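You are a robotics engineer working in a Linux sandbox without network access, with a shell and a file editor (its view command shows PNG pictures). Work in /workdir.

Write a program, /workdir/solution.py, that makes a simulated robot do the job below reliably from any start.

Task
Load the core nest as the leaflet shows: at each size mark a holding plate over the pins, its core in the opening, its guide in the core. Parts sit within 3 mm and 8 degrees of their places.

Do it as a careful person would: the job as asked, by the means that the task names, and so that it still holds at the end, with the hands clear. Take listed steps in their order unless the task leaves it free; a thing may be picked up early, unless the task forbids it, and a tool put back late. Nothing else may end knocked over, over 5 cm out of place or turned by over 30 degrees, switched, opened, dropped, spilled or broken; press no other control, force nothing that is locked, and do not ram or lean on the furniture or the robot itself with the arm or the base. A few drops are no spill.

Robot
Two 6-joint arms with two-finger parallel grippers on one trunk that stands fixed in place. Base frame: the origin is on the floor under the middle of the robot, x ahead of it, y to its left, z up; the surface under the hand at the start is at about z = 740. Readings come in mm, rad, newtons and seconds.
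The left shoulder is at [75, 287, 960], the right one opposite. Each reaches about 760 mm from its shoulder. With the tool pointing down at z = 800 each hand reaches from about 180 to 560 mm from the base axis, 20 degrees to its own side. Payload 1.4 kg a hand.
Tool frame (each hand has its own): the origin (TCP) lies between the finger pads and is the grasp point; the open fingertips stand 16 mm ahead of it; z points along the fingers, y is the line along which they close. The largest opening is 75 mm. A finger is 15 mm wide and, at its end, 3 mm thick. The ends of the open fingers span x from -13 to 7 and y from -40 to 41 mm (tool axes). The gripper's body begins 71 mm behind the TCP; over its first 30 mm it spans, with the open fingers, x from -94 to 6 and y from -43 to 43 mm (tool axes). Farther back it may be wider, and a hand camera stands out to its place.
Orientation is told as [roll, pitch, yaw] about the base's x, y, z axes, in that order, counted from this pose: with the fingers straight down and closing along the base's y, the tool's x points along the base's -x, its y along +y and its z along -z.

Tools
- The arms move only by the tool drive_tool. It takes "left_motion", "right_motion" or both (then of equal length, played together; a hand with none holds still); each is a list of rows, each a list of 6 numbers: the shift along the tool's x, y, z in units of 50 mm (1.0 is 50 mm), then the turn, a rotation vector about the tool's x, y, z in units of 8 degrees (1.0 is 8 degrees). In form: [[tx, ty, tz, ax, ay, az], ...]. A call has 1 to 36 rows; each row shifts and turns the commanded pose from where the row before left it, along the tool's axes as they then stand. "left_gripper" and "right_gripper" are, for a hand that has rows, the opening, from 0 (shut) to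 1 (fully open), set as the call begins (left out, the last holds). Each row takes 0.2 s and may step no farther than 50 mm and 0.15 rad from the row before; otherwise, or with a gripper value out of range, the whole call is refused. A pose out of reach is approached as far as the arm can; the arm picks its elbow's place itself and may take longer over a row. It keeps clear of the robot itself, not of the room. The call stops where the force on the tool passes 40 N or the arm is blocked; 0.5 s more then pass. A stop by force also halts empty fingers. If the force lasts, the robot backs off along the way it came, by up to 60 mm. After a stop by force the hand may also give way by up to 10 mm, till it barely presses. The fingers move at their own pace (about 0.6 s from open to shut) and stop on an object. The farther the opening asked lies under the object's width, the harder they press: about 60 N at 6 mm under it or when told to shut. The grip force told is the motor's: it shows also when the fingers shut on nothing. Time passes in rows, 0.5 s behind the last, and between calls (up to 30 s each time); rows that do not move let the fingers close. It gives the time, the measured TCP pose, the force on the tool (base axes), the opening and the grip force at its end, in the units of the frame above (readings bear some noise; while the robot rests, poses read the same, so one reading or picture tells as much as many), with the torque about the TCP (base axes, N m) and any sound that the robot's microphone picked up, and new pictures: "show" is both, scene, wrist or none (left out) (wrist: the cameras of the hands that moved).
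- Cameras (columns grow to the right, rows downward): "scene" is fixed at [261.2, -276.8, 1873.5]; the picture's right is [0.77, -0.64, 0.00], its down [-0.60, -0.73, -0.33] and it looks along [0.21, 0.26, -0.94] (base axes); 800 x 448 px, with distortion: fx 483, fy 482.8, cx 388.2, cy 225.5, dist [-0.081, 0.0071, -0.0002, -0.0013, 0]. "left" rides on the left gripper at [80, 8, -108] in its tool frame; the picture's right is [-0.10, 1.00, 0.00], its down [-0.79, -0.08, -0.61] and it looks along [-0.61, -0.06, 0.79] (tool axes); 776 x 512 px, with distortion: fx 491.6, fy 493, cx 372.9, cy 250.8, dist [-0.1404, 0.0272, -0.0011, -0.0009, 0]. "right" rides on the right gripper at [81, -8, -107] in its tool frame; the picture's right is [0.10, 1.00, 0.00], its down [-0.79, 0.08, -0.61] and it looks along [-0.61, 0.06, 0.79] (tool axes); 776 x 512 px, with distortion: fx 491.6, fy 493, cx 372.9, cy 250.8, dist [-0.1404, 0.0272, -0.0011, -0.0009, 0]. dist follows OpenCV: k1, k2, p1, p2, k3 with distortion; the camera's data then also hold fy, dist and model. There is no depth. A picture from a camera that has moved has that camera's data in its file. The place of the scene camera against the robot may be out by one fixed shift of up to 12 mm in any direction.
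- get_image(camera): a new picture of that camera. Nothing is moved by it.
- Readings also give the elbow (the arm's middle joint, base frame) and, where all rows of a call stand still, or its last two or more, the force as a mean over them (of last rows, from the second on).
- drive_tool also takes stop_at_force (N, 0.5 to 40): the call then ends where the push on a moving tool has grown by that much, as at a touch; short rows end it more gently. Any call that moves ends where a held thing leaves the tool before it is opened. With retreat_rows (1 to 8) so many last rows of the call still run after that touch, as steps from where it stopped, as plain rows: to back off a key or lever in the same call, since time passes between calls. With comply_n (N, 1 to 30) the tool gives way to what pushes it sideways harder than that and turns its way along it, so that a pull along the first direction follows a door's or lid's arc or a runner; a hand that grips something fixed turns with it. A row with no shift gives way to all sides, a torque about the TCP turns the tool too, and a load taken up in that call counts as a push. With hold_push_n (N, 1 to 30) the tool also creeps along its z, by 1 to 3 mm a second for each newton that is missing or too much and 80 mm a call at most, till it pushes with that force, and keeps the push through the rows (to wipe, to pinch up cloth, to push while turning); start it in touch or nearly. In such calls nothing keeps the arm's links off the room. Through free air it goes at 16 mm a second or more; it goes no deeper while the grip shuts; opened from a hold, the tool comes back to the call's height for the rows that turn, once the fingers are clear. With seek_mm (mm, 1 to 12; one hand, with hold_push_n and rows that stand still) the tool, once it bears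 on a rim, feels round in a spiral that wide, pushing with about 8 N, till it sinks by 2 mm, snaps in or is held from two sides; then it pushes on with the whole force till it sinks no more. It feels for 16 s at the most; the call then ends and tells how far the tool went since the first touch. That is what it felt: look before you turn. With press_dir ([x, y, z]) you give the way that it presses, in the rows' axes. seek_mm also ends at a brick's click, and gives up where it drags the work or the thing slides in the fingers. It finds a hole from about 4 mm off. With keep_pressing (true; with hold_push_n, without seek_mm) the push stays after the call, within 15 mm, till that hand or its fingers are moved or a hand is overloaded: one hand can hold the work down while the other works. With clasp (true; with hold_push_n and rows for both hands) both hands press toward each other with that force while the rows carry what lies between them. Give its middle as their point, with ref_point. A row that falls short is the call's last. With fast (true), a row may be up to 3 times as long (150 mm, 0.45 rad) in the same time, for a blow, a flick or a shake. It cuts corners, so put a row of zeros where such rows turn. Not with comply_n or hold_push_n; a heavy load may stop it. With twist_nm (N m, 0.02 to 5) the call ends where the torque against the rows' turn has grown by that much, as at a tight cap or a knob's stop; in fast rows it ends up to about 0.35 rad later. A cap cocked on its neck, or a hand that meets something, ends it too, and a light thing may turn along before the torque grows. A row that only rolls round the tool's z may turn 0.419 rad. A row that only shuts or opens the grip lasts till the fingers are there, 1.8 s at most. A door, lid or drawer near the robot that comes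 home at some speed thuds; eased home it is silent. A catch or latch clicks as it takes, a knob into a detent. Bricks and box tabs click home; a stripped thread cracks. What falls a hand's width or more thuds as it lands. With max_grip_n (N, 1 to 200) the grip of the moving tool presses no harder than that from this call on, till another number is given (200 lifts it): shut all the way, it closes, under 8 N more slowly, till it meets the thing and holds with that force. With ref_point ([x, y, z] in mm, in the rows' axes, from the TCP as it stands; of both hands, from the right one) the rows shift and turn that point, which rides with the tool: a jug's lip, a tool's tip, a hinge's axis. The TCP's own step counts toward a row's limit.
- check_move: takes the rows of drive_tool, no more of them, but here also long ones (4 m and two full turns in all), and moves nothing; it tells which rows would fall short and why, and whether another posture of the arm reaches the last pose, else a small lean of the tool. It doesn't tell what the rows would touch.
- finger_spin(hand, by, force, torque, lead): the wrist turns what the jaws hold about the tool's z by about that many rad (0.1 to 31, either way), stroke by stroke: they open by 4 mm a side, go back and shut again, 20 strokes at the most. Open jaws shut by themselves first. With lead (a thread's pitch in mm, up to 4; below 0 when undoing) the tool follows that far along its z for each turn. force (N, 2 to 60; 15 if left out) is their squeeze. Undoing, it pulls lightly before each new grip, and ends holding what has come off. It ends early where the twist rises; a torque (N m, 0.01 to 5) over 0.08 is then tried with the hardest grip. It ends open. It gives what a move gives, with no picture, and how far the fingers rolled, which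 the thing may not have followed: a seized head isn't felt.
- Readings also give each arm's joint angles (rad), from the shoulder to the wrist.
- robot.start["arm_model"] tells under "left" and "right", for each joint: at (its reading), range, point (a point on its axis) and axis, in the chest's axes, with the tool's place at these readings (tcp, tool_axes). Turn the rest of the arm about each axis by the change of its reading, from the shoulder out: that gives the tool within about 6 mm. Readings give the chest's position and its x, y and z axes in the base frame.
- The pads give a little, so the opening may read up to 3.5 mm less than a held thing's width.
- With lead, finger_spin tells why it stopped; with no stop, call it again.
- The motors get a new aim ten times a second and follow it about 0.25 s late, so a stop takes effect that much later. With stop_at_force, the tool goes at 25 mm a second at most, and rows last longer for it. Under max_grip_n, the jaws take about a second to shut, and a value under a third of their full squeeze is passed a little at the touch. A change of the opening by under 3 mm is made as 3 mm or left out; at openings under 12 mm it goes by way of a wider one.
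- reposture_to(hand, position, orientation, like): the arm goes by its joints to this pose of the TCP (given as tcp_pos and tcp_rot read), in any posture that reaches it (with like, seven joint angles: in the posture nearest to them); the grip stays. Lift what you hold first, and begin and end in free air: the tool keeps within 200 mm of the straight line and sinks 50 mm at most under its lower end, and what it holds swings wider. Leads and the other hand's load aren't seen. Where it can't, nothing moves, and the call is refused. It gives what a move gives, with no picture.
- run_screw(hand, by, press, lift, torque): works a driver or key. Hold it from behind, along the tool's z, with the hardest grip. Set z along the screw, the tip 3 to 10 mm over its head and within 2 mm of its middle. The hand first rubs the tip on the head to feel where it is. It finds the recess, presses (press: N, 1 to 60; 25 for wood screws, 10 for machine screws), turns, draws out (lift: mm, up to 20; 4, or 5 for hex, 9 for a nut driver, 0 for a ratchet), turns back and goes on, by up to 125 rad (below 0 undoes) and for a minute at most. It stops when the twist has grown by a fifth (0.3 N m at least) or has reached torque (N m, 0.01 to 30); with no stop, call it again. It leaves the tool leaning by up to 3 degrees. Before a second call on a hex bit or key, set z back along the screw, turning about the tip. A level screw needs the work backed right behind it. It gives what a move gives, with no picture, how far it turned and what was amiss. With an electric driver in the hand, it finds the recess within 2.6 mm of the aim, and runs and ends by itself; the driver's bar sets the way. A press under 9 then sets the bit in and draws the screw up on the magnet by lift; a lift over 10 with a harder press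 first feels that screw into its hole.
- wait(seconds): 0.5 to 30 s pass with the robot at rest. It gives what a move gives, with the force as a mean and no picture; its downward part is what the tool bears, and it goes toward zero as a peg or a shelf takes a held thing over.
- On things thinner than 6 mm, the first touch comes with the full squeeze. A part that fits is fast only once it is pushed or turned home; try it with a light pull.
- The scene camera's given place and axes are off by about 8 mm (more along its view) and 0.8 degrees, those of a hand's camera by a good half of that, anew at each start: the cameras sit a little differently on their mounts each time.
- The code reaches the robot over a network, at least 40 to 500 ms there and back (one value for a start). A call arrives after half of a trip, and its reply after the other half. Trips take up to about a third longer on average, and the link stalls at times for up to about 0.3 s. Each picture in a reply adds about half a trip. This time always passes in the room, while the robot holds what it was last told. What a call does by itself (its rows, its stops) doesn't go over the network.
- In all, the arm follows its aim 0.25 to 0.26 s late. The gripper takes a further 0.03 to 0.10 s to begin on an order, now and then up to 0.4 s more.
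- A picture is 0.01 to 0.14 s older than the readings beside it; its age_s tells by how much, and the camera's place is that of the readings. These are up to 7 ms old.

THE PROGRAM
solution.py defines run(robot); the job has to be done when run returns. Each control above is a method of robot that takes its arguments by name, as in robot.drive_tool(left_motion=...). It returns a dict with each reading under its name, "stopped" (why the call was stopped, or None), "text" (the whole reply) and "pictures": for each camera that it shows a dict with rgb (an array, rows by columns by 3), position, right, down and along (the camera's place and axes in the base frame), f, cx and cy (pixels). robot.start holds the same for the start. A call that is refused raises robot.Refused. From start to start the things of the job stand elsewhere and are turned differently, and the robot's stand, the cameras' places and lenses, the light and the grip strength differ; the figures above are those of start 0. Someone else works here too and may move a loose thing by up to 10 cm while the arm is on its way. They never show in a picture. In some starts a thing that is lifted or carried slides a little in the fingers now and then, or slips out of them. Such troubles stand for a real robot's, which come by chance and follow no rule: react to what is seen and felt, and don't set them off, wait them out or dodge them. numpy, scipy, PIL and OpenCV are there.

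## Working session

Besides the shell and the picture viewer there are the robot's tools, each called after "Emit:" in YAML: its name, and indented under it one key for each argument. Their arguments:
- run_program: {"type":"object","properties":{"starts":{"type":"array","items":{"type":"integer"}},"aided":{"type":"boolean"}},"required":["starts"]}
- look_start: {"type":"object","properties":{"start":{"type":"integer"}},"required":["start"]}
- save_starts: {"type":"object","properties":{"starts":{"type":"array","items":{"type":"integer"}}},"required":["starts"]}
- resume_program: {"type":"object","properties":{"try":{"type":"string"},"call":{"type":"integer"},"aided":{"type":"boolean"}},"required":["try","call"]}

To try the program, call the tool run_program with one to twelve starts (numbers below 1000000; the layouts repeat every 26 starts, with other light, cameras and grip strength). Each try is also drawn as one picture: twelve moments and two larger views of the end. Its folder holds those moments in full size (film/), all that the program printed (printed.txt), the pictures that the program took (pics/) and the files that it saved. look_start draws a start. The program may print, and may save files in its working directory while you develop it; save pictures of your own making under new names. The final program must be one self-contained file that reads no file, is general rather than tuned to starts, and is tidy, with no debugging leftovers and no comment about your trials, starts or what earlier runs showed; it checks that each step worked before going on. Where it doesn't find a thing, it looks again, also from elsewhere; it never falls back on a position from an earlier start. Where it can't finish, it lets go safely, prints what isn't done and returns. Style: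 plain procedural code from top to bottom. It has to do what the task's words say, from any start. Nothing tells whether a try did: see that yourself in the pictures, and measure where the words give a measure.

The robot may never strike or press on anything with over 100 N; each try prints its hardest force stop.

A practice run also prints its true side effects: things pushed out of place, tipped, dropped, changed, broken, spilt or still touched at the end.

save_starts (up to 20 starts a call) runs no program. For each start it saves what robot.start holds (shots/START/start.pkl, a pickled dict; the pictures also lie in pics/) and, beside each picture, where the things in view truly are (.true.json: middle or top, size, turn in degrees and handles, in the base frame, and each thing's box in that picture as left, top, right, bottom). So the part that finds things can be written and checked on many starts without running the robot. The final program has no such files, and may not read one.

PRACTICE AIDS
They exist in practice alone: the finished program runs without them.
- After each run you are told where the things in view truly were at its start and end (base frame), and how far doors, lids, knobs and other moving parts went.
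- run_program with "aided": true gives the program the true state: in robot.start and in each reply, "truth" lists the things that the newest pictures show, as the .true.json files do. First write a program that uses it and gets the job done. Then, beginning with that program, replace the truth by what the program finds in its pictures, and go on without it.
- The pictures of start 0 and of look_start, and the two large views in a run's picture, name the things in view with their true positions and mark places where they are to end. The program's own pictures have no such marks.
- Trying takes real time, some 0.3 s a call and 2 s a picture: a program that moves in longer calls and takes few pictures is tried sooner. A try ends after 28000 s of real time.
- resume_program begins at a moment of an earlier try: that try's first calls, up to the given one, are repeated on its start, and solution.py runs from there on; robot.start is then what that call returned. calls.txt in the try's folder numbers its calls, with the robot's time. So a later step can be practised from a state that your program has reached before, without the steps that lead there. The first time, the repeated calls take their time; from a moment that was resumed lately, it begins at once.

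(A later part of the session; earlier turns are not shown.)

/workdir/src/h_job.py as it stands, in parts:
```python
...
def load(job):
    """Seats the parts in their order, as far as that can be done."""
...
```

Emit:
run_program:
  starts: [252,244,246,263,264,265,266,267,268,269,270,271]

```text
start 252: the program ran to its end; ended at 1059 s after 616 calls; force stops 0; side effects: none; picture: runs/037_start252/film.png
truly, at the start (base frame, mm): small bore holding plate middle [514.0, 333.0, 773.0], turned -78.0 degrees; small square core middle [649.0, -259.0, 753.0], turned 100.0 degrees; small bore guide middle [393.0, -391.0, 762.0], turned 126.0 degrees; medium bore holding plate middle [535.0, 467.0, 773.0], turned -110.0 degrees; medium square core middle [450.0, -231.0, 753.0], turned 1.0 degrees; medium bore guide middle [343.0, -282.0, 762.0], turned -83.0 degrees; large bore holding plate middle [625.0, 388.0, 773.0], turned -84.0 degrees; large square core middle [727.0, -372.0, 753.0], turned -123.0 degrees; large bore guide middle [542.0, -312.0, 762.0], turned 127.0 degrees; coil keeper middle [555.0, -615.0, 749.0], turned -90.0 degrees; blue coil middle [555.0, -715.0, 750.0], turned 16.0 degrees
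truly, at the end (base frame, mm): small bore holding plate middle [552.0, 149.0, 787.0], turned -90.0 degrees; small square core middle [553.0, 149.0, 795.0], turned -180.0 degrees; small bore guide middle [553.0, 149.0, 810.0], turned -163.0 degrees; medium bore holding plate middle [552.0, 25.0, 787.0], turned -90.0 degrees; medium square core middle [552.0, 24.0, 795.0], turned 0.0 degrees; medium bore guide middle [552.0, 25.0, 810.0], turned -102.0 degrees; large bore holding plate middle [552.0, -100.0, 787.0], turned -90.0 degrees; large square core middle [552.0, -100.0, 795.0], turned -90.0 degrees; large bore guide middle [552.0, -100.0, 810.0], turned 152.0 degrees; coil keeper middle [555.0, -615.0, 749.0], turned -90.0 degrees; blue coil middle [555.0, -715.0, 750.0], turned 16.0 degrees; red coil middle [655.0, -620.0, 750.0], turned 16.0 degrees
[159] NOT LOWERED 20 q 0.71/136 q 0.78/97 base [-1.1 -0.3  0.6] end [ 0.1 -0.  11.9] F [-8.6, 5.7, 2.5]
[221] NOTE drive_tool ['stopped in row 7 (right hand): the held thing left the tool; the commanded pose is now the measured one']
[221] ! mishap right ('plate', 2) 0.0 stopped in row 7 (right hand): the held thing left the tool; the commanded pose is now the measure
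[544] NOT LOWERED 12 q 0.75/97 q 0.99/91 base [ 0.9 -3.3  3. ] end [ 6.5  3.4 18.7] F [3.2, 2.4, 2.6]
[616] END cpu 38

start 244: the program ran to its end; ended at 1054 s after 647 calls; force stops 0; side effects: none; picture: runs/037_start244/film.png
truly, at the start (base frame, mm): small bore holding plate middle [431.0, 342.0, 773.0], turned -92.0 degrees; small square core middle [442.0, -341.0, 753.0], turned -1.0 degrees; small bore guide middle [333.0, -417.0, 762.0], turned -25.0 degrees; medium bore holding plate middle [461.0, 524.0, 773.0], turned -124.0 degrees; medium square core middle [564.0, -240.0, 753.0], turned -130.0 degrees; medium bore guide middle [456.0, -226.0, 762.0], turned 172.0 degrees; large bore holding plate middle [606.0, 471.0, 773.0], turned -58.0 degrees; large square core middle [665.0, -256.0, 753.0], turned 171.0 degrees; large bore guide middle [339.0, -246.0, 762.0], turned 162.0 degrees; coil keeper middle [505.0, -565.0, 749.0], turned -90.0 degrees; blue coil middle [505.0, -665.0, 750.0], turned 16.0 degrees; red coil middle [605.0, -570.0, 750.0], turned 16.0 degrees; red coil middle [490.0, -750.0, 750.0], turned -30.0 degrees; yellow coil middle [595.0, -650.0, 750.0], turned 39.0 degrees
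truly, at the end (base frame, mm): small bore holding plate middle [502.0, 200.0, 787.0], turned -90.0 degrees; small square core middle [502.0, 200.0, 795.0], turned 1.0 degrees; small bore guide middle [502.0, 200.0, 810.0], turned -146.0 degrees; medium bore holding plate middle [502.0, 75.0, 787.0], turned 90.0 degrees; medium square core middle [502.0, 75.0, 795.0], turned 0.0 degrees; medium bore guide middle [502.0, 75.0, 810.0], turned 42.0 degrees; large bore holding plate middle [502.0, -50.0, 787.0], turned -90.0 degrees; large square core middle [503.0, -51.0, 795.0], turned 180.0 degrees; large bore guide middle [502.0, -50.0, 810.0], turned -64.0 degrees; coil keeper middle [505.0, -565.0, 749.0], turned -90.0 degrees; blue coil middle [505.0, -665.0, 750.0], turned 16.0 degrees; red coil middle [605.0, -570.0, 750.0], turned 16.0 degrees
[224] NOTE drive_tool ['stopped in row 12 (right hand): the held thing left the tool; the commanded pose is now the measured one']
[224] ! mishap right ('core', 0) 0.0 stopped in row 12 (right hand): the held thing left the tool; the commanded pose is now the measure
[311] NOTE drive_tool ['stopped in row 6 (right hand): the held thing left the tool; the commanded pose is now the measured one']
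[311] ! mishap right ('core', 1) 0.0 stopped in row 6 (right hand): the held thing left the tool; the commanded pose is now the measured
[359] NOTE drive_tool ['stopped in row 7 (left hand): the held thing left the tool; the commanded pose is now the measured one']
[359] ! mishap left ('core', 1) 0.0 stopped in row 7 (left hand): the held thing left the tool; the commanded pose is now the measured o
[647] END cpu 34

start 246: the program ran to its end; ended at 1175 s after 557 calls; force stops 0; side effects: none; picture: runs/037_start246/film.png
truly, at the start (base frame, mm): small bore holding plate middle [464.0, 483.0, 773.0], turned -78.0 degrees; small square core middle [492.0, -98.0, 753.0], turned 52.0 degrees; small bore guide middle [392.0, -179.0, 762.0], turned 38.0 degrees; medium bore holding plate middle [486.0, 611.0, 773.0], turned -92.0 degrees; medium square core middle [585.0, -98.0, 753.0], turned -93.0 degrees; medium bore guide middle [291.0, 98.0, 762.0], turned -100.0 degrees; large bore holding plate middle [585.0, 517.0, 773.0], turned -60.0 degrees; large square core middle [695.0, -195.0, 753.0], turned 20.0 degrees; large bore guide middle [544.0, -197.0, 762.0], turned 165.0 degrees; coil keeper middle [505.0, -465.0, 749.0], turned -90.0 degrees; blue coil middle [505.0, -565.0, 750.0], turned 16.0 degrees; red coil middle [490.0, -650.0, 750.0], turned -30.0 degrees; red coil middle [605.0, -470.0, 750.0], turned 16.0 degrees; yellow coil middle [585.0, -635.0, 750.0], turned -30.0 degrees
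truly, at the end (base frame, mm): small bore holding plate middle [502.0, 299.0, 787.0], turned -90.0 degrees; small square core middle [502.0, 300.0, 795.0], turned -180.0 degrees; small bore guide middle [502.0, 300.0, 810.0], turned 126.0 degrees; medium bore holding plate middle [502.0, 175.0, 787.0], turned -90.0 degrees; medium square core middle [501.0, 175.0, 795.0], turned -90.0 degrees; medium bore guide middle [502.0, 175.0, 810.0], turned 2.0 degrees; large bore holding plate middle [502.0, 49.0, 787.0], turned 90.0 degrees; large square core middle [502.0, 50.0, 795.0], turned -180.0 degrees; large bore guide middle [503.0, 50.0, 810.0], turned -3.0 degrees; coil keeper middle [505.0, -465.0, 749.0], turned -90.0 degrees; blue coil middle [505.0, -565.0, 750.0], turned 16.0 degrees; red coil middle [605.0, -470.0, 750.0], turned 16.0 degrees
[501] ! HELD NOT SEEN q 0.53/70
[557] END cpu 28

start 263: the program ran to its end; ended at 1022 s after 587 calls; force stops 0; side effects: none; picture: runs/037_start263/film.png
truly, at the start (base frame, mm): small bore holding plate middle [464.0, 283.0, 773.0], turned -78.0 degrees; small square core middle [624.0, -467.0, 753.0], turned -140.0 degrees; small bore guide middle [499.0, -491.0, 762.0], turned -46.0 degrees; medium bore holding plate middle [495.0, 426.0, 773.0], turned -129.0 degrees; medium square core middle [563.0, -306.0, 753.0], turned -157.0 degrees; medium bore guide middle [411.0, -314.0, 762.0], turned -117.0 degrees; large bore holding plate middle [583.0, 372.0, 773.0], turned -66.0 degrees; large square core middle [684.0, -389.0, 753.0], turned -8.0 degrees; large bore guide middle [545.0, -417.0, 762.0], turned 61.0 degrees; coil keeper middle [505.0, -665.0, 749.0],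 turned -90.0 degrees; blue coil middle [505.0, -765.0, 750.0], turned 16.0 degrees
truly, at the end (base frame, mm): small bore holding plate middle [502.0, 99.0, 787.0], turned -90.0 degrees; small square core middle [503.0, 100.0, 795.0], turned 90.0 degrees; small bore guide middle [503.0, 100.0, 810.0], turned -91.0 degrees; medium bore holding plate middle [502.0, -25.0, 787.0], turned -90.0 degrees; medium square core middle [502.0, -26.0, 795.0], turned -180.0 degrees; medium bore guide middle [502.0, -26.0, 810.0], turned -84.0 degrees; large bore holding plate middle [502.0, -150.0, 787.0], turned -90.0 degrees; large square core middle [503.0, -151.0, 795.0], turned 90.0 degrees; large bore guide middle [503.0, -150.0, 810.0], turned 80.0 degrees; coil keeper middle [505.0, -665.0, 749.0], turned -90.0 degrees
[180] NOTE drive_tool ['stopped in row 28 (left hand): the held thing left the tool; the commanded pose is now the measured one']
[180] ! mishap left ('plate', 2) 0.0 stopped in row 28 (left hand): the held thing left the tool; the commanded pose is now the measured
[464] NOT LOWERED 15 q 0.67/63 q 1.00/86 base [-1.1  2.1  1.2] end [ 2.9 -0.  12.7] F [-1.0, -0.2, 12.6]
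[478] NOT LOWERED 7 q 0.59/66 q 0.98/90 base [-0.7  3.3  0.6] end [ 1.4  0.1 12.7] F [2.5, -1.9, 13.6]
[587] END cpu 38

start 264: the program ran to its end; ended at 788 s after 509 calls; force stops 0; side effects: none; picture: runs/037_start264/film.png
truly, at the start (base frame, mm): small bore holding plate middle [464.0, 283.0, 773.0], turned -78.0 degrees; small square core middle [457.0, -515.0, 753.0], turned -63.0 degrees; small bore guide middle [463.0, -441.0, 762.0], turned -138.0 degrees; medium bore holding plate middle [469.0, 435.0, 773.0], turned -104.0 degrees; medium square core middle [578.0, -291.0, 753.0], turned -116.0 degrees; medium bore guide middle [393.0, -273.0, 762.0], turned -115.0 degrees; large bore holding plate middle [587.0, 355.0, 773.0], turned -47.0 degrees; large square core middle [608.0, -416.0, 753.0], turned -60.0 degrees; large bore guide middle [475.0, -342.0, 762.0], turned -53.0 degrees; coil keeper middle [505.0, -665.0, 749.0], turned -90.0 degrees; blue coil middle [505.0, -765.0, 750.0], turned 16.0 degrees
truly, at the end (base frame, mm): small bore holding plate middle [502.0, 99.0, 787.0], turned -90.0 degrees; small square core middle [503.0, 100.0, 795.0], turned 90.0 degrees; small bore guide middle [503.0, 100.0, 810.0], turned -151.0 degrees; medium bore holding plate middle [502.0, -26.0, 787.0], turned -90.0 degrees; medium square core middle [502.0, -26.0, 795.0], turned -90.0 degrees; medium bore guide middle [502.0, -26.0, 810.0], turned -82.0 degrees; large bore holding plate middle [502.0, -150.0, 787.0], turned -90.0 degrees; large square core middle [503.0, -151.0, 795.0], turned 0.0 degrees; large bore guide middle [502.0, -151.0, 810.0], turned -95.0 degrees; coil keeper middle [505.0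, -665.0, 749.0], turned -90.0 degrees
[290] NOT LOWERED 20 q 0.73/119 q 0.80/100 base [-0.3 -2.   2.7] end [-1.9 -0.4  3.3] F [2.8, 2.5, -1.8]
[509] END cpu 25

start 265: the program ran to its end; ended at 852 s after 514 calls; force stops 0; side effects: none; picture: runs/037_start265/film.png
truly, at the start (base frame, mm): small bore holding plate middle [464.0, 283.0, 773.0], turned -78.0 degrees; small square core middle [417.0, -545.0, 753.0], turned 69.0 degrees; small bore guide middle [530.0, -315.0, 762.0], turned -97.0 degrees; medium bore holding plate middle [502.0, 434.0, 773.0], turned -131.0 degrees; medium square core middle [643.0, -312.0, 753.0], turned 39.0 degrees; medium bore guide middle [301.0, -183.0, 762.0], turned -60.0 degrees; large bore holding plate middle [571.0, 337.0, 773.0], turned -68.0 degrees; large square core middle [553.0, -430.0, 753.0], turned -97.0 degrees; large bore guide middle [436.0, -318.0, 762.0], turned 39.0 degrees; coil keeper middle [505.0, -665.0, 749.0], turned -90.0 degrees
truly, at the end (base frame, mm): small bore holding plate middle [502.0, 99.0, 787.0], turned -90.0 degrees; small square core middle [503.0, 100.0, 795.0], turned 0.0 degrees; small bore guide middle [503.0, 100.0, 810.0], turned -80.0 degrees; medium bore holding plate middle [502.0, -26.0, 787.0], turned 90.0 degrees; medium square core middle [502.0, -26.0, 795.0], turned 0.0 degrees; medium bore guide middle [502.0, -26.0, 810.0], turned -73.0 degrees; large bore holding plate middle [502.0, -151.0, 787.0], turned -90.0 degrees; large square core middle [502.0, -150.0, 795.0], turned -90.0 degrees; large bore guide middle [502.0, -150.0, 810.0], turned 161.0 degrees; coil keeper middle [505.0, -665.0, 749.0], turned -90.0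 degrees; blue coil middle [505.0, -765.0, 750.0], turned 16.0 degrees
[514] END cpu 27

start 266: the program ran to its end; ended at 839 s after 544 calls; force stops 0; side effects: none; picture: runs/037_start266/film.png
truly, at the start (base frame, mm): small bore holding plate middle [464.0, 233.0, 773.0], turned -78.0 degrees; small square core middle [524.0, -511.0, 753.0], turned 155.0 degrees; small bore guide middle [326.0, -392.0, 762.0], turned 166.0 degrees; medium bore holding plate middle [481.0, 373.0, 773.0], turned -125.0 degrees; medium square core middle [550.0, -420.0, 753.0], turned 168.0 degrees; medium bore guide middle [263.0, -272.0, 762.0], turned 151.0 degrees; large bore holding plate middle [553.0, 293.0, 773.0], turned -34.0 degrees; large square core middle [654.0, -417.0, 753.0], turned -45.0 degrees; large bore guide middle [476.0, -429.0, 762.0], turned -63.0 degrees; coil keeper middle [505.0, -715.0, 749.0], turned -90.0 degrees
truly, at the end (base frame, mm): small bore holding plate middle [502.0, 49.0, 787.0], turned -90.0 degrees; small square core middle [503.0, 50.0, 795.0], turned -180.0 degrees; small bore guide middle [503.0, 50.0, 810.0], turned -121.0 degrees; medium bore holding plate middle [502.0, -75.0, 787.0], turned -90.0 degrees; medium square core middle [502.0, -75.0, 795.0], turned 0.0 degrees; medium bore guide middle [502.0, -74.0, 810.0], turned -151.0 degrees; large bore holding plate middle [502.0, -200.0, 787.0], turned -90.0 degrees; large square core middle [502.0, -201.0, 795.0], turned 90.0 degrees; large bore guide middle [502.0, -201.0, 810.0], turned -19.0 degrees; coil keeper middle [505.0, -715.0, 749.0], turned -90.0 degrees; blue coil middle [505.0, -815.0, 750.0], turned 16.0 degrees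; red coil middle [605.0, -720.0, 750.0], turned 16.0 degrees
[544] END cpu 35

start 267: the program ran to its end; ended at 860 s after 519 calls; force stops 0; side effects: none; picture: runs/037_start267/film.png
truly, at the start (base frame, mm): small bore holding plate middle [464.0, 233.0, 773.0], turned -78.0 degrees; small square core middle [579.0, -503.0, 753.0], turned -126.0 degrees; small bore guide middle [404.0, -485.0, 762.0], turned 3.0 degrees; medium bore holding plate middle [490.0, 371.0, 773.0], turned -114.0 degrees; medium square core middle [482.0, -373.0, 753.0], turned 48.0 degrees; medium bore guide middle [374.0, -214.0, 762.0], turned -88.0 degrees; large bore holding plate middle [579.0, 278.0, 773.0], turned -59.0 degrees; large square core middle [631.0, -362.0, 753.0], turned 138.0 degrees; large bore guide middle [298.0, -335.0, 762.0], turned -15.0 degrees
truly, at the end (base frame, mm): small bore holding plate middle [502.0, 49.0, 787.0], turned -90.0 degrees; small square core middle [503.0, 50.0, 795.0], turned 90.0 degrees; small bore guide middle [503.0, 50.0, 810.0], turned 167.0 degrees; medium bore holding plate middle [502.0, -75.0, 787.0], turned -90.0 degrees; medium square core middle [503.0, -75.0, 795.0], turned -90.0 degrees; medium bore guide middle [503.0, -74.0, 810.0], turned -179.0 degrees; large bore holding plate middle [502.0, -201.0, 787.0], turned -90.0 degrees; large square core middle [502.0, -201.0, 795.0], turned -90.0 degrees; large bore guide middle [502.0, -201.0, 810.0], turned -76.0 degrees; coil keeper middle [505.0, -715.0, 749.0], turned -90.0 degrees; blue coil middle [505.0, -815.0, 750.0], turned 16.0 degrees; red coil middle [605.0, -720.0, 750.0], turned 16.0 degrees
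[519] END cpu 28

start 268: the program ran to its end; ended at 905 s after 533 calls; force stops 0; side effects: none; picture: runs/037_start268/film.png
truly, at the start (base frame, mm): small bore holding plate middle [464.0, 283.0, 773.0], turned -78.0 degrees; small square core middle [670.0, -522.0, 753.0], turned 101.0 degrees; small bore guide middle [419.0, -525.0, 762.0], turned -101.0 degrees; medium bore holding plate middle [458.0, 419.0, 773.0], turned -106.0 degrees; medium square core middle [525.0, -312.0, 753.0], turned -73.0 degrees; medium bore guide middle [327.0, -192.0, 762.0], turned 164.0 degrees; large bore holding plate middle [560.0, 382.0, 773.0], turned -26.0 degrees; large square core middle [615.0, -374.0, 753.0], turned 81.0 degrees; large bore guide middle [380.0, -261.0, 762.0], turned -79.0 degrees; coil keeper middle [505.0, -665.0, 749.0], turned -90.0 degrees; blue coil middle [505.0, -765.0, 750.0], turned 16.0 degrees
truly, at the end (base frame, mm): small bore holding plate middle [502.0, 100.0, 787.0], turned -90.0 degrees; small square core middle [503.0, 100.0, 795.0], turned -90.0 degrees; small bore guide middle [503.0, 99.0, 810.0], turned 50.0 degrees; medium bore holding plate middle [502.0, -25.0, 787.0], turned -90.0 degrees; medium square core middle [503.0, -25.0, 795.0], turned -90.0 degrees; medium bore guide middle [503.0, -25.0, 810.0], turned 166.0 degrees; large bore holding plate middle [502.0, -151.0, 787.0], turned -90.0 degrees; large square core middle [502.0, -151.0, 795.0], turned 180.0 degrees; large bore guide middle [502.0, -151.0, 810.0], turned 27.0 degrees; coil keeper middle [505.0, -665.0, 749.0], turned -90.0 degrees; blue coil middle [505.0, -765.0, 750.0], turned 16.0 degrees; red coil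 middle [605.0, -670.0, 750.0], turned 16.0 degrees
[138] NOT LOWERED 20 q 0.70/135 q 0.89/121 base [ 0.1 -1.1  0.8] end [-0.4  0.1 12.5] F [-5.9, 5.6, 3.2]
[533] END cpu 25

start 269: the program ran to its end; ended at 942 s after 573 calls; force stops 0; side effects: none; picture: runs/037_start269/film.png
truly, at the start (base frame, mm): small bore holding plate middle [464.0, 283.0, 773.0], turned -78.0 degrees; small square core middle [566.0, -475.0, 753.0], turned -4.0 degrees; small bore guide middle [443.0, -377.0, 762.0], turned -145.0 degrees; medium bore holding plate middle [511.0, 443.0, 773.0], turned -112.0 degrees; medium square core middle [564.0, -291.0, 753.0], turned 120.0 degrees; medium bore guide middle [383.0, -354.0, 762.0], turned -160.0 degrees; large bore holding plate middle [580.0, 357.0, 773.0], turned -67.0 degrees; large square core middle [724.0, -343.0, 753.0], turned -39.0 degrees; large bore guide middle [615.0, -398.0, 762.0], turned -36.0 degrees; coil keeper middle [505.0, -665.0, 749.0], turned -90.0 degrees; blue coil middle [505.0, -765.0, 750.0], turned 16.0 degrees
truly, at the end (base frame, mm): small bore holding plate middle [502.0, 100.0, 787.0], turned -90.0 degrees; small square core middle [503.0, 100.0, 795.0], turned 0.0 degrees; small bore guide middle [503.0, 100.0, 810.0], turned -23.0 degrees; medium bore holding plate middle [502.0, -25.0, 787.0], turned 90.0 degrees; medium square core middle [502.0, -25.0, 795.0], turned 90.0 degrees; medium bore guide middle [502.0, -25.0, 810.0], turned -116.0 degrees; large bore holding plate middle [502.0, -150.0, 787.0], turned -90.0 degrees; large square core middle [503.0, -151.0, 795.0], turned 0.0 degrees; large bore guide middle [503.0, -150.0, 810.0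], turned 84.0 degrees; coil keeper middle [505.0, -665.0, 749.0], turned -90.0 degrees; blue coil middle [505.0, -765.0, 750.0], turned 16.0 degrees; red coil middle [605.0, -670.0, 750.0], turned 16.0 degrees
[142] NOT LOWERED 20 q 0.77/129 q 0.89/71 base [ 1.  -1.7  4.6] end [ 0.9 -0.8 14.5] F [1.7, -1.4, 0.9]
[573] END cpu 31

start 270: the program ran to its end; ended at 1025 s after 612 calls; force stops 0; side effects: none; picture: runs/037_start270/film.png
truly, at the start (base frame, mm): small bore holding plate middle [431.0, 342.0, 773.0], turned -92.0 degrees; small square core middle [442.0, -341.0, 753.0], turned -1.0 degrees; small bore guide middle [333.0, -417.0, 762.0], turned -25.0 degrees; medium bore holding plate middle [461.0, 524.0, 773.0], turned -124.0 degrees; medium square core middle [564.0, -240.0, 753.0], turned -130.0 degrees; medium bore guide middle [456.0, -226.0, 762.0], turned 172.0 degrees; large bore holding plate middle [606.0, 471.0, 773.0], turned -58.0 degrees; large square core middle [665.0, -256.0, 753.0], turned 171.0 degrees; large bore guide middle [339.0, -246.0, 762.0], turned 162.0 degrees; coil keeper middle [505.0, -565.0, 749.0], turned -90.0 degrees; blue coil middle [505.0, -665.0, 750.0], turned 16.0 degrees; red coil middle [605.0, -570.0, 750.0], turned 16.0 degrees; red coil middle [490.0, -750.0, 750.0], turned -30.0 degrees
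truly, at the end (base frame, mm): small bore holding plate middle [502.0, 199.0, 787.0], turned 90.0 degrees; small square core middle [503.0, 200.0, 795.0], turned -1.0 degrees; small bore guide middle [502.0, 200.0, 810.0], turned -150.0 degrees; medium bore holding plate middle [502.0, 75.0, 787.0], turned -90.0 degrees; medium square core middle [503.0, 75.0, 795.0], turned 0.0 degrees; medium bore guide middle [503.0, 75.0, 810.0], turned 18.0 degrees; large bore holding plate middle [502.0, -50.0, 787.0], turned -90.0 degrees; large square core middle [502.0, -50.0, 795.0], turned 180.0 degrees; large bore guide middle [502.0, -50.0, 810.0], turned -66.0 degrees; coil keeper middle [505.0, -565.0, 749.0], turned -90.0 degrees; blue coil middle [505.0, -665.0, 750.0], turned 16.0 degrees; red coil middle [605.0, -570.0, 750.0], turned 16.0 degrees
[83] NOTE drive_tool ['stopped in row 11 (left hand): the held thing left the tool; the commanded pose is now the measured one']
[83] ! mishap left ('plate', 0) 0.0 stopped in row 11 (left hand): the held thing left the tool; the commanded pose is now the measured
[141] NOTE drive_tool ['stopped in row 7 (left hand): the held thing left the tool; the commanded pose is now the measured one']
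[141] ! mishap left ('plate', 1) 0.0 stopped in row 7 (left hand): the held thing left the tool; the commanded pose is now the measured 
[205] NOTE drive_tool ['stopped in row 9 (left hand): the held thing left the tool; the commanded pose is now the measured one']
[205] ! mishap left ('plate', 2) 0.0 stopped in row 9 (left hand): the held thing left the tool; the commanded pose is now the measured 
[612] END cpu 34

start 271: the program ran to its end; ended at 877 s after 554 calls; force stops 0; side effects: none; picture: runs/037_start271/film.png
truly, at the start (base frame, mm): small bore holding plate middle [464.0, 183.0, 773.0], turned -78.0 degrees; small square core middle [501.0, -567.0, 753.0], turned 22.0 degrees; small bore guide middle [282.0, -603.0, 762.0], turned -118.0 degrees; medium bore holding plate middle [485.0, 325.0, 773.0], turned -97.0 degrees; medium square core middle [622.0, -447.0, 753.0], turned 7.0 degrees; medium bore guide middle [526.0, -396.0, 762.0], turned -54.0 degrees; large bore holding plate middle [581.0, 259.0, 773.0], turned -79.0 degrees; large square core middle [739.0, -476.0, 753.0], turned -56.0 degrees; large bore guide middle [324.0, -474.0, 762.0], turned 165.0 degrees
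truly, at the end (base frame, mm): small bore holding plate middle [502.0, -1.0, 787.0], turned -90.0 degrees; small square core middle [502.0, -1.0, 795.0], turned 90.0 degrees; small bore guide middle [502.0, 0.0, 810.0], turned -29.0 degrees; medium bore holding plate middle [502.0, -125.0, 787.0], turned 90.0 degrees; medium square core middle [503.0, -126.0, 795.0], turned 90.0 degrees; medium bore guide middle [503.0, -126.0, 810.0], turned -10.0 degrees; large bore holding plate middle [502.0, -250.0, 787.0], turned -90.0 degrees; large square core middle [502.0, -251.0, 795.0], turned 90.0 degrees; large bore guide middle [502.0, -251.0, 810.0], turned -76.0 degrees; coil keeper middle [505.0, -765.0, 749.0], turned -90.0 degrees; blue coil middle [505.0, -865.0, 750.0], turned 16.0 degrees; red coil middle [605.0, -770.0, 750.0], turned 16.0 degrees
501] NOTE drive_tool ['head pan, tilt: [-0.243, 0.974]']
[502] NOTE reposture_to ['head pan, tilt: [-0.243, 0.974]']
[503] NOTE wait ['head pan, tilt: [-0.243, 0.974]']
[505] NOTE drive_tool ['head pan, tilt: [-0.243, 0.974]']
[506] NOTE drive_tool ['head pan, tilt: [-0.243, 0.974]']
[507] NOTE wait ['head pan, tilt: [-0.243, 0.974]']
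[509] NOTE drive_tool ['head pan, tilt: [-0.243, 0.974]']
[510] NOTE wait ['head pan, tilt: [-0.243, 0.974]']
[512] NOTE drive_tool ['head pan, tilt: [-0.243, 0.974]']
[513] NOTE drive_tool ['head pan, tilt: [-0.243, 0.974]']
[514] NOTE drive_tool ['head pan, tilt: [-0.243, 0.974]']
[515] NOTE drive_tool ['head pan, tilt: [-0.243, 0.974]']
[516] NOTE wait ['head pan, tilt: [-0.243, 0.974]']
[518] NOTE drive_tool ['head pan, tilt: [-0.243, 0.974]']
[519] NOTE drive_tool ['head pan, tilt: [-0.243, 0.974]']
[520] NOTE wait ['head pan, tilt: [-0.243, 0.974]']
[522] NOTE drive_tool ['head pan, tilt: [-0.243, 0.974]']
[523] NOTE wait ['head pan, tilt: [-0.243, 0.974]']
[524] NOTE wait ['head pan, tilt: [-0.243, 0.974]']
[526] NOTE drive_tool ['head pan, tilt: [-0.243, 0.974]']
[527] NOTE drive_tool ['head pan, tilt: [-0.243, 0.974]']
[528] NOTE drive_tool ['head pan, tilt: [-0.243, 0.974]']
[529] NOTE drive_tool ['head pan, tilt: [-0.243, 0.974]']
[530] NOTE drive_tool ['head pan, tilt: [-0.243, 0.974]']
[531] NOTE drive_tool ['head pan, tilt: [-0.243, 0.974]']
[532] NOTE drive_tool ['head pan, tilt: [-0.243, 0.974]']
[533] NOTE drive_tool ['head pan, tilt: [-0.243, 0.974]']
[534] NOTE drive_tool ['head pan, tilt: [-0.243, 0.974]']
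[535] NOTE drive_tool ['head pan, tilt: [-0.243, 0.974]']
[536] NOTE drive_tool ['head pan, tilt: [-0.243, 0.974]']
[537] NOTE drive_tool ['head pan, tilt: [-0.243, 0.974]']
[538] NOTE drive_tool ['head pan, tilt: [-0.243, 0.974]']
[539] NOTE reposture_to ['head pan, tilt: [-0.243, 0.974]']
[540] NOTE wait ['head pan, tilt: [-0.243, 0.974]']
[542] NOTE drive_tool ['head pan, tilt: [-0.243, 0.974]']
[543] NOTE drive_tool ['head pan, tilt: [-0.243, 0.974]']
[544] NOTE wait ['head pan, tilt: [-0.243, 0.974]']
[545] NOTE wait ['head pan, tilt: [-0.243, 0.974]']
[547] NOTE drive_tool ['head pan, tilt: [-0.243, 0.974]']
[548] NOTE drive_tool ['head pan, tilt: [-0.243, 0.974]']
[549] NOTE wait ['head pan, tilt: [-0.243, 0.974]']
[551] NOTE drive_tool ['head pan, tilt: [-0.243, 0.974]']
[552] NOTE wait ['head pan, tilt: [-0.243, 0.974]']
[554] NOTE drive_tool ['head pan, tilt: [-0.243, 0.974]']
[554] END cpu 32
```

View /workdir/runs/037_start271/film.png

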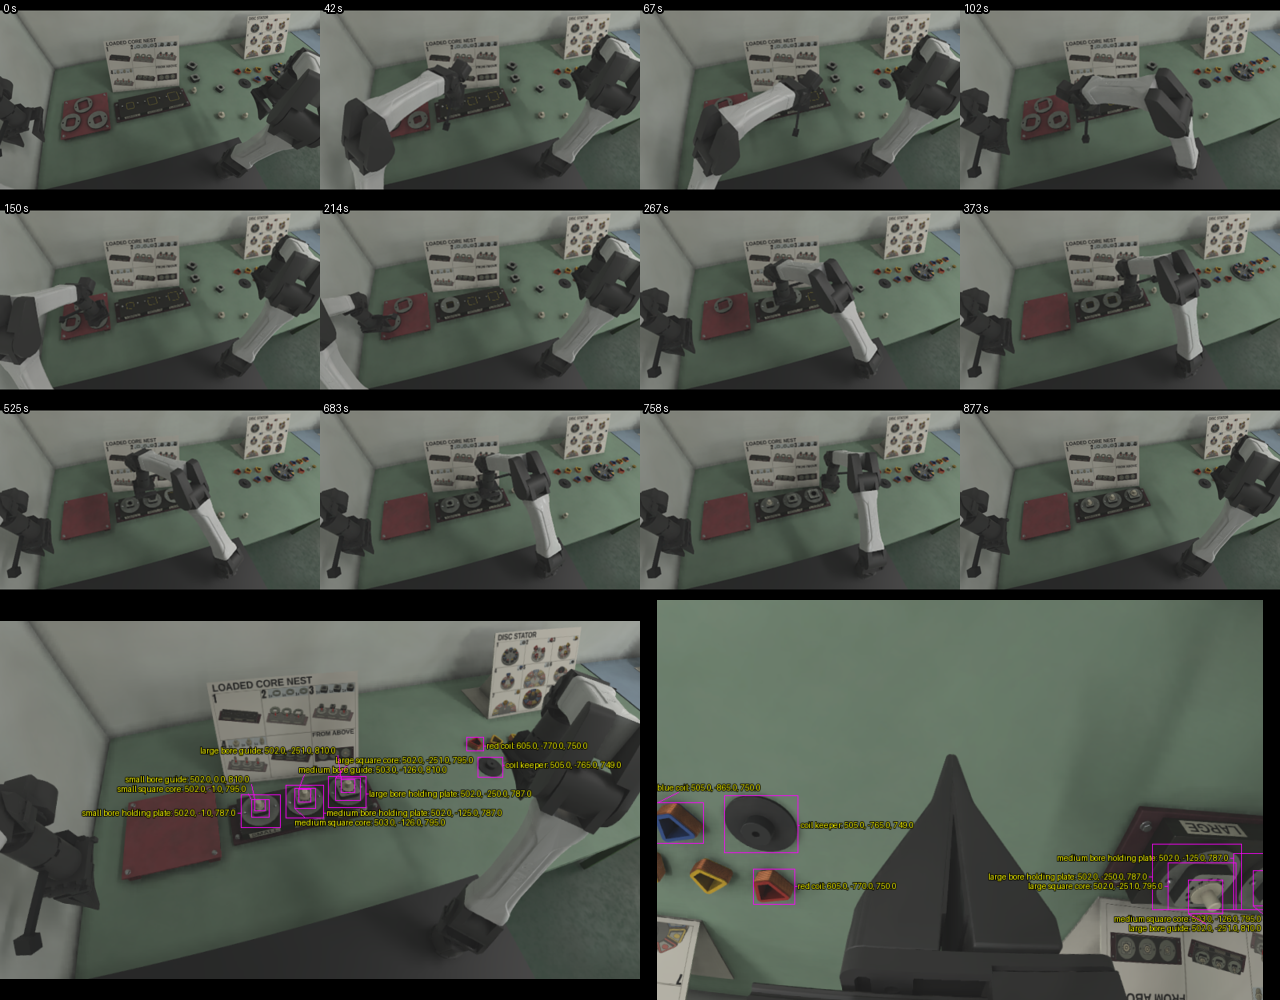

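```bash
cd /workdir && grep -l "head pan" runs/*/notes.txt; grep -o "head pan.*" runs/037_start271/notes.txt | sort | uniq -c; grep -l "head" shots/*/start.pkl | head; python3 - <<'E'
import pickle
L=pickle.load(open('/workdir/runs/037_start271/log.pkl','rb')); print([l for l in L if l[0]=='call'][0][4]['text'])
E
```

```text
runs/037_start271/notes.txt
    448 head pan, tilt: [-0.243, 0.974]']
shots/1/start.pkl
shots/19/start.pkl
shots/27/start.pkl
shots/29/start.pkl
shots/30/start.pkl
shots/36/start.pkl
shots/7/start.pkl
time: 0.8
left_tcp_pos: [310.4, 369.9, 977.0]
left_tcp_rot: [0.008, 0.01, 0.0]
left_wrist_force: [0.4, -1.1, -0.1]
left_torque: [0.0, 0.04, 0.03]
left_width: 75.1
left_grip_force: 0.1
left_joint angles: [-0.227, 0.122, 0.0, 1.709, 1.319, 1.581, -0.227]
left_elbow: [111.1, 312.1, 1221.8]
right_tcp_pos: [181.1, -530.5, 979.8]
right_tcp_rot: [-0.014, 0.002, -0.004]
right_wrist_force: [-0.6, 0.0, -0.2]
right_torque: [-0.03, 0.0, -0.02]
right_width: 75.1
right_grip_force: 0.0
right_joint angles: [-0.944, 0.033, 0.0, 1.792, 1.304, 1.581, -0.941]
right_elbow: [77.0, -322.9, 1224.1]
chest position: [0.0, -0.0, 959.7]
chest axes: [[1.0, 0.0, 0.0], [0.0, 1.0, 0.0], [0.0, 0.0, 1.0]]
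head pan, tilt: [-0.243, 0.974]
```

```bash
cd /workdir && rm -rf old/src_038 && cp -r src old/src_038 && cat src/*.py > solution.py && python3 -m py_compile solution.py && cp solution.py old/sol_038.py && awk 'length>100' solution.py | wc -l; grep -n "open(\|pickle\|truth\|print(\|import " solution.py; grep -n "#" solution.py | cut -c1-150; python3 - <<'E'
import ast,re
s=open('/workdir/solution.py').read(); t=ast.parse(s)
names=[n.name for n in t.body if isinstance(n,(ast.FunctionDef,ast.ClassDef))]+[x.id for n in t.body if isinstance(n,ast.Assign) for y in n.targets for x in ast.walk(y) if isinstance(x,ast.Name)]
print('unused:',[n for n in names if len(re.findall(r'\b'+n+r'\b',s))<2])
E
ls runs | sed 's/.*start//' | sort -n | uniq | tail -3
```

```text
0
7:from types import SimpleNamespace
9:import cv2
10:import numpy as np
11:from scipy.optimize import least_squares
12:from scipy.spatial.transform import Rotation
1591:            print(f"Not done: the {SIZES[size]} {kind} is not seated.")
18:NEST = ("nest", 1)  # a thing's name is (kind, size)
20:# The nest's origin is the middle of its top, with x from the small mark to the large one.
21:# A part's origin is the middle of its underside; a plate's x runs through its pin holes.
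35:FACE_Z = {"plate": 10.0, "core": 26.0, "guide": 24.0}  # the widest face that looks up
38:WEIGHT = {"plate": (5.1, 4.5, 3.8), "core": (2.4, 3.3, 4.4), "guide": (0.2, 0.2, 0.3)}  # N
39:TURNS = {"plate": 2, "core": 4, "guide": 24}  # ways round in which a part fits
41:# The gripper, in the tool frame.
50:# ---------------------------------------------------------------- poses
137:# ---------------------------------------------------------------- shapes
138:# An edge point is a row: place (3), tangent (3), direction of the darker side (3, zero if
139:# unknown), and a flag for the middle of a yellow line.
180:    for side in (-1, 1):  # the top's edges count where the camera sees no side face below them
191:            if eye[1] < -80:  # the size mark on the front
353:# ---------------------------------------------------------------- pictures
355:EDGE_CONTRAST = 0.035  # the weakest edge that counts, as a share of the picture's brightness
356:QUALITY = {"nest": 0.5, "plate": 0.56, "core": 0.6, "guide": 0.52}  # the least that counts as seen
357:RESTING = np.array([0.7 * DEG, 0.7 * DEG, 20 * DEG, 20, 20, 3])  # how far a fit may stray
410:    if is_toppled(T):  # its faces are lit otherwise, so either side of an edge may be the darker
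477:    if name[0] == "guide":  # it is round, so its yaw stays as it is
505:        if blur > 3:  # in a wide search, a few strong edges must not outweigh many weak ones
551:    if kind == "guide":  # it is brighter and redder than the table around it
584:# ---------------------------------------------------------------- arms
587:FRICTION = np.array([2.2, 13.5, 5, 5, 4.5, 4.3]) * 1e-3  # how far each joint trails its command
588:STIFFNESS = np.array([80, 80, 80, 10, 10, 10]) * 1e3  # N mm / rad
594:EASING = (0.45, 0.15, 0.0)  # how much of a move's last step is left after each of its last rows
627:    points[4] = points[5] + axes[5] * ((points[4] - points[5]) @ axes[5])  # the wrist's centre
785:        known = heading * lead if len(path) == 1 else 0  # a short step keeps the lag that it finds
830:# ---------------------------------------------------------------- getting about
833:TRAVEL_LEVEL = TABLE + 56  # above the guides and the plates on their stand
938:# ---------------------------------------------------------------- calibration
1037:# ---------------------------------------------------------------- finding the parts
1040:FALLEN = {"plate": ((0, 12, 25), (12, 35, 58)),  # tilts in degrees, heights of the middle
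1043:IN_HAND = np.array([3 * DEG, 3 * DEG, 4 * DEG, 3, 3, 3])  # how far a held part may have shifted
1045:# Places to look at, from the nest, and those from which the search for each kind spreads out.
1048:# Looks for a part that was lost: the place, from where it was last, the distance and the turn.
1232:# ---------------------------------------------------------------- planning a transfer
1234:TIP_LEVEL = {"plate": 1.5, "core": 15.5, "guide": 26.5}  # the fingertips over a part's underside
1235:EASY_LEAN = 21 * DEG  # beyond it the camera sees a seat too flatly
1237:LYING = {"plate": 0.0, "core": 90 * DEG, "guide": 79 * DEG}  # a part's tilt when on its side
1327:    if is_level(source):  # leaning back is for a part close to the robot
1361:# ---------------------------------------------------------------- taking and placing
1363:LIGHT_PUSH, FIRM_PUSH = 15.0, 26.0  # how far the command lies below a part that bears on something
1364:AIMS = (0.0, 1.2, 0.0, -1.2, 1.2)  # toward the camera, which judges distance least well
1404:    arm.in_hand[1, 3] = inv(grasp)[1, 3]  # the fingers centre it
1484:        if retry and not shows:  # the push has moved it in the fingers, so it is taken afresh
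1495:# ---------------------------------------------------------------- the job
1498:MOST_STEPS = 14  # for one part
1515:        grasp = lifted(inv(arm.in_hand), 3)  # the fingertips may come down as far as the table
unused: ['run']
269
270
271
```

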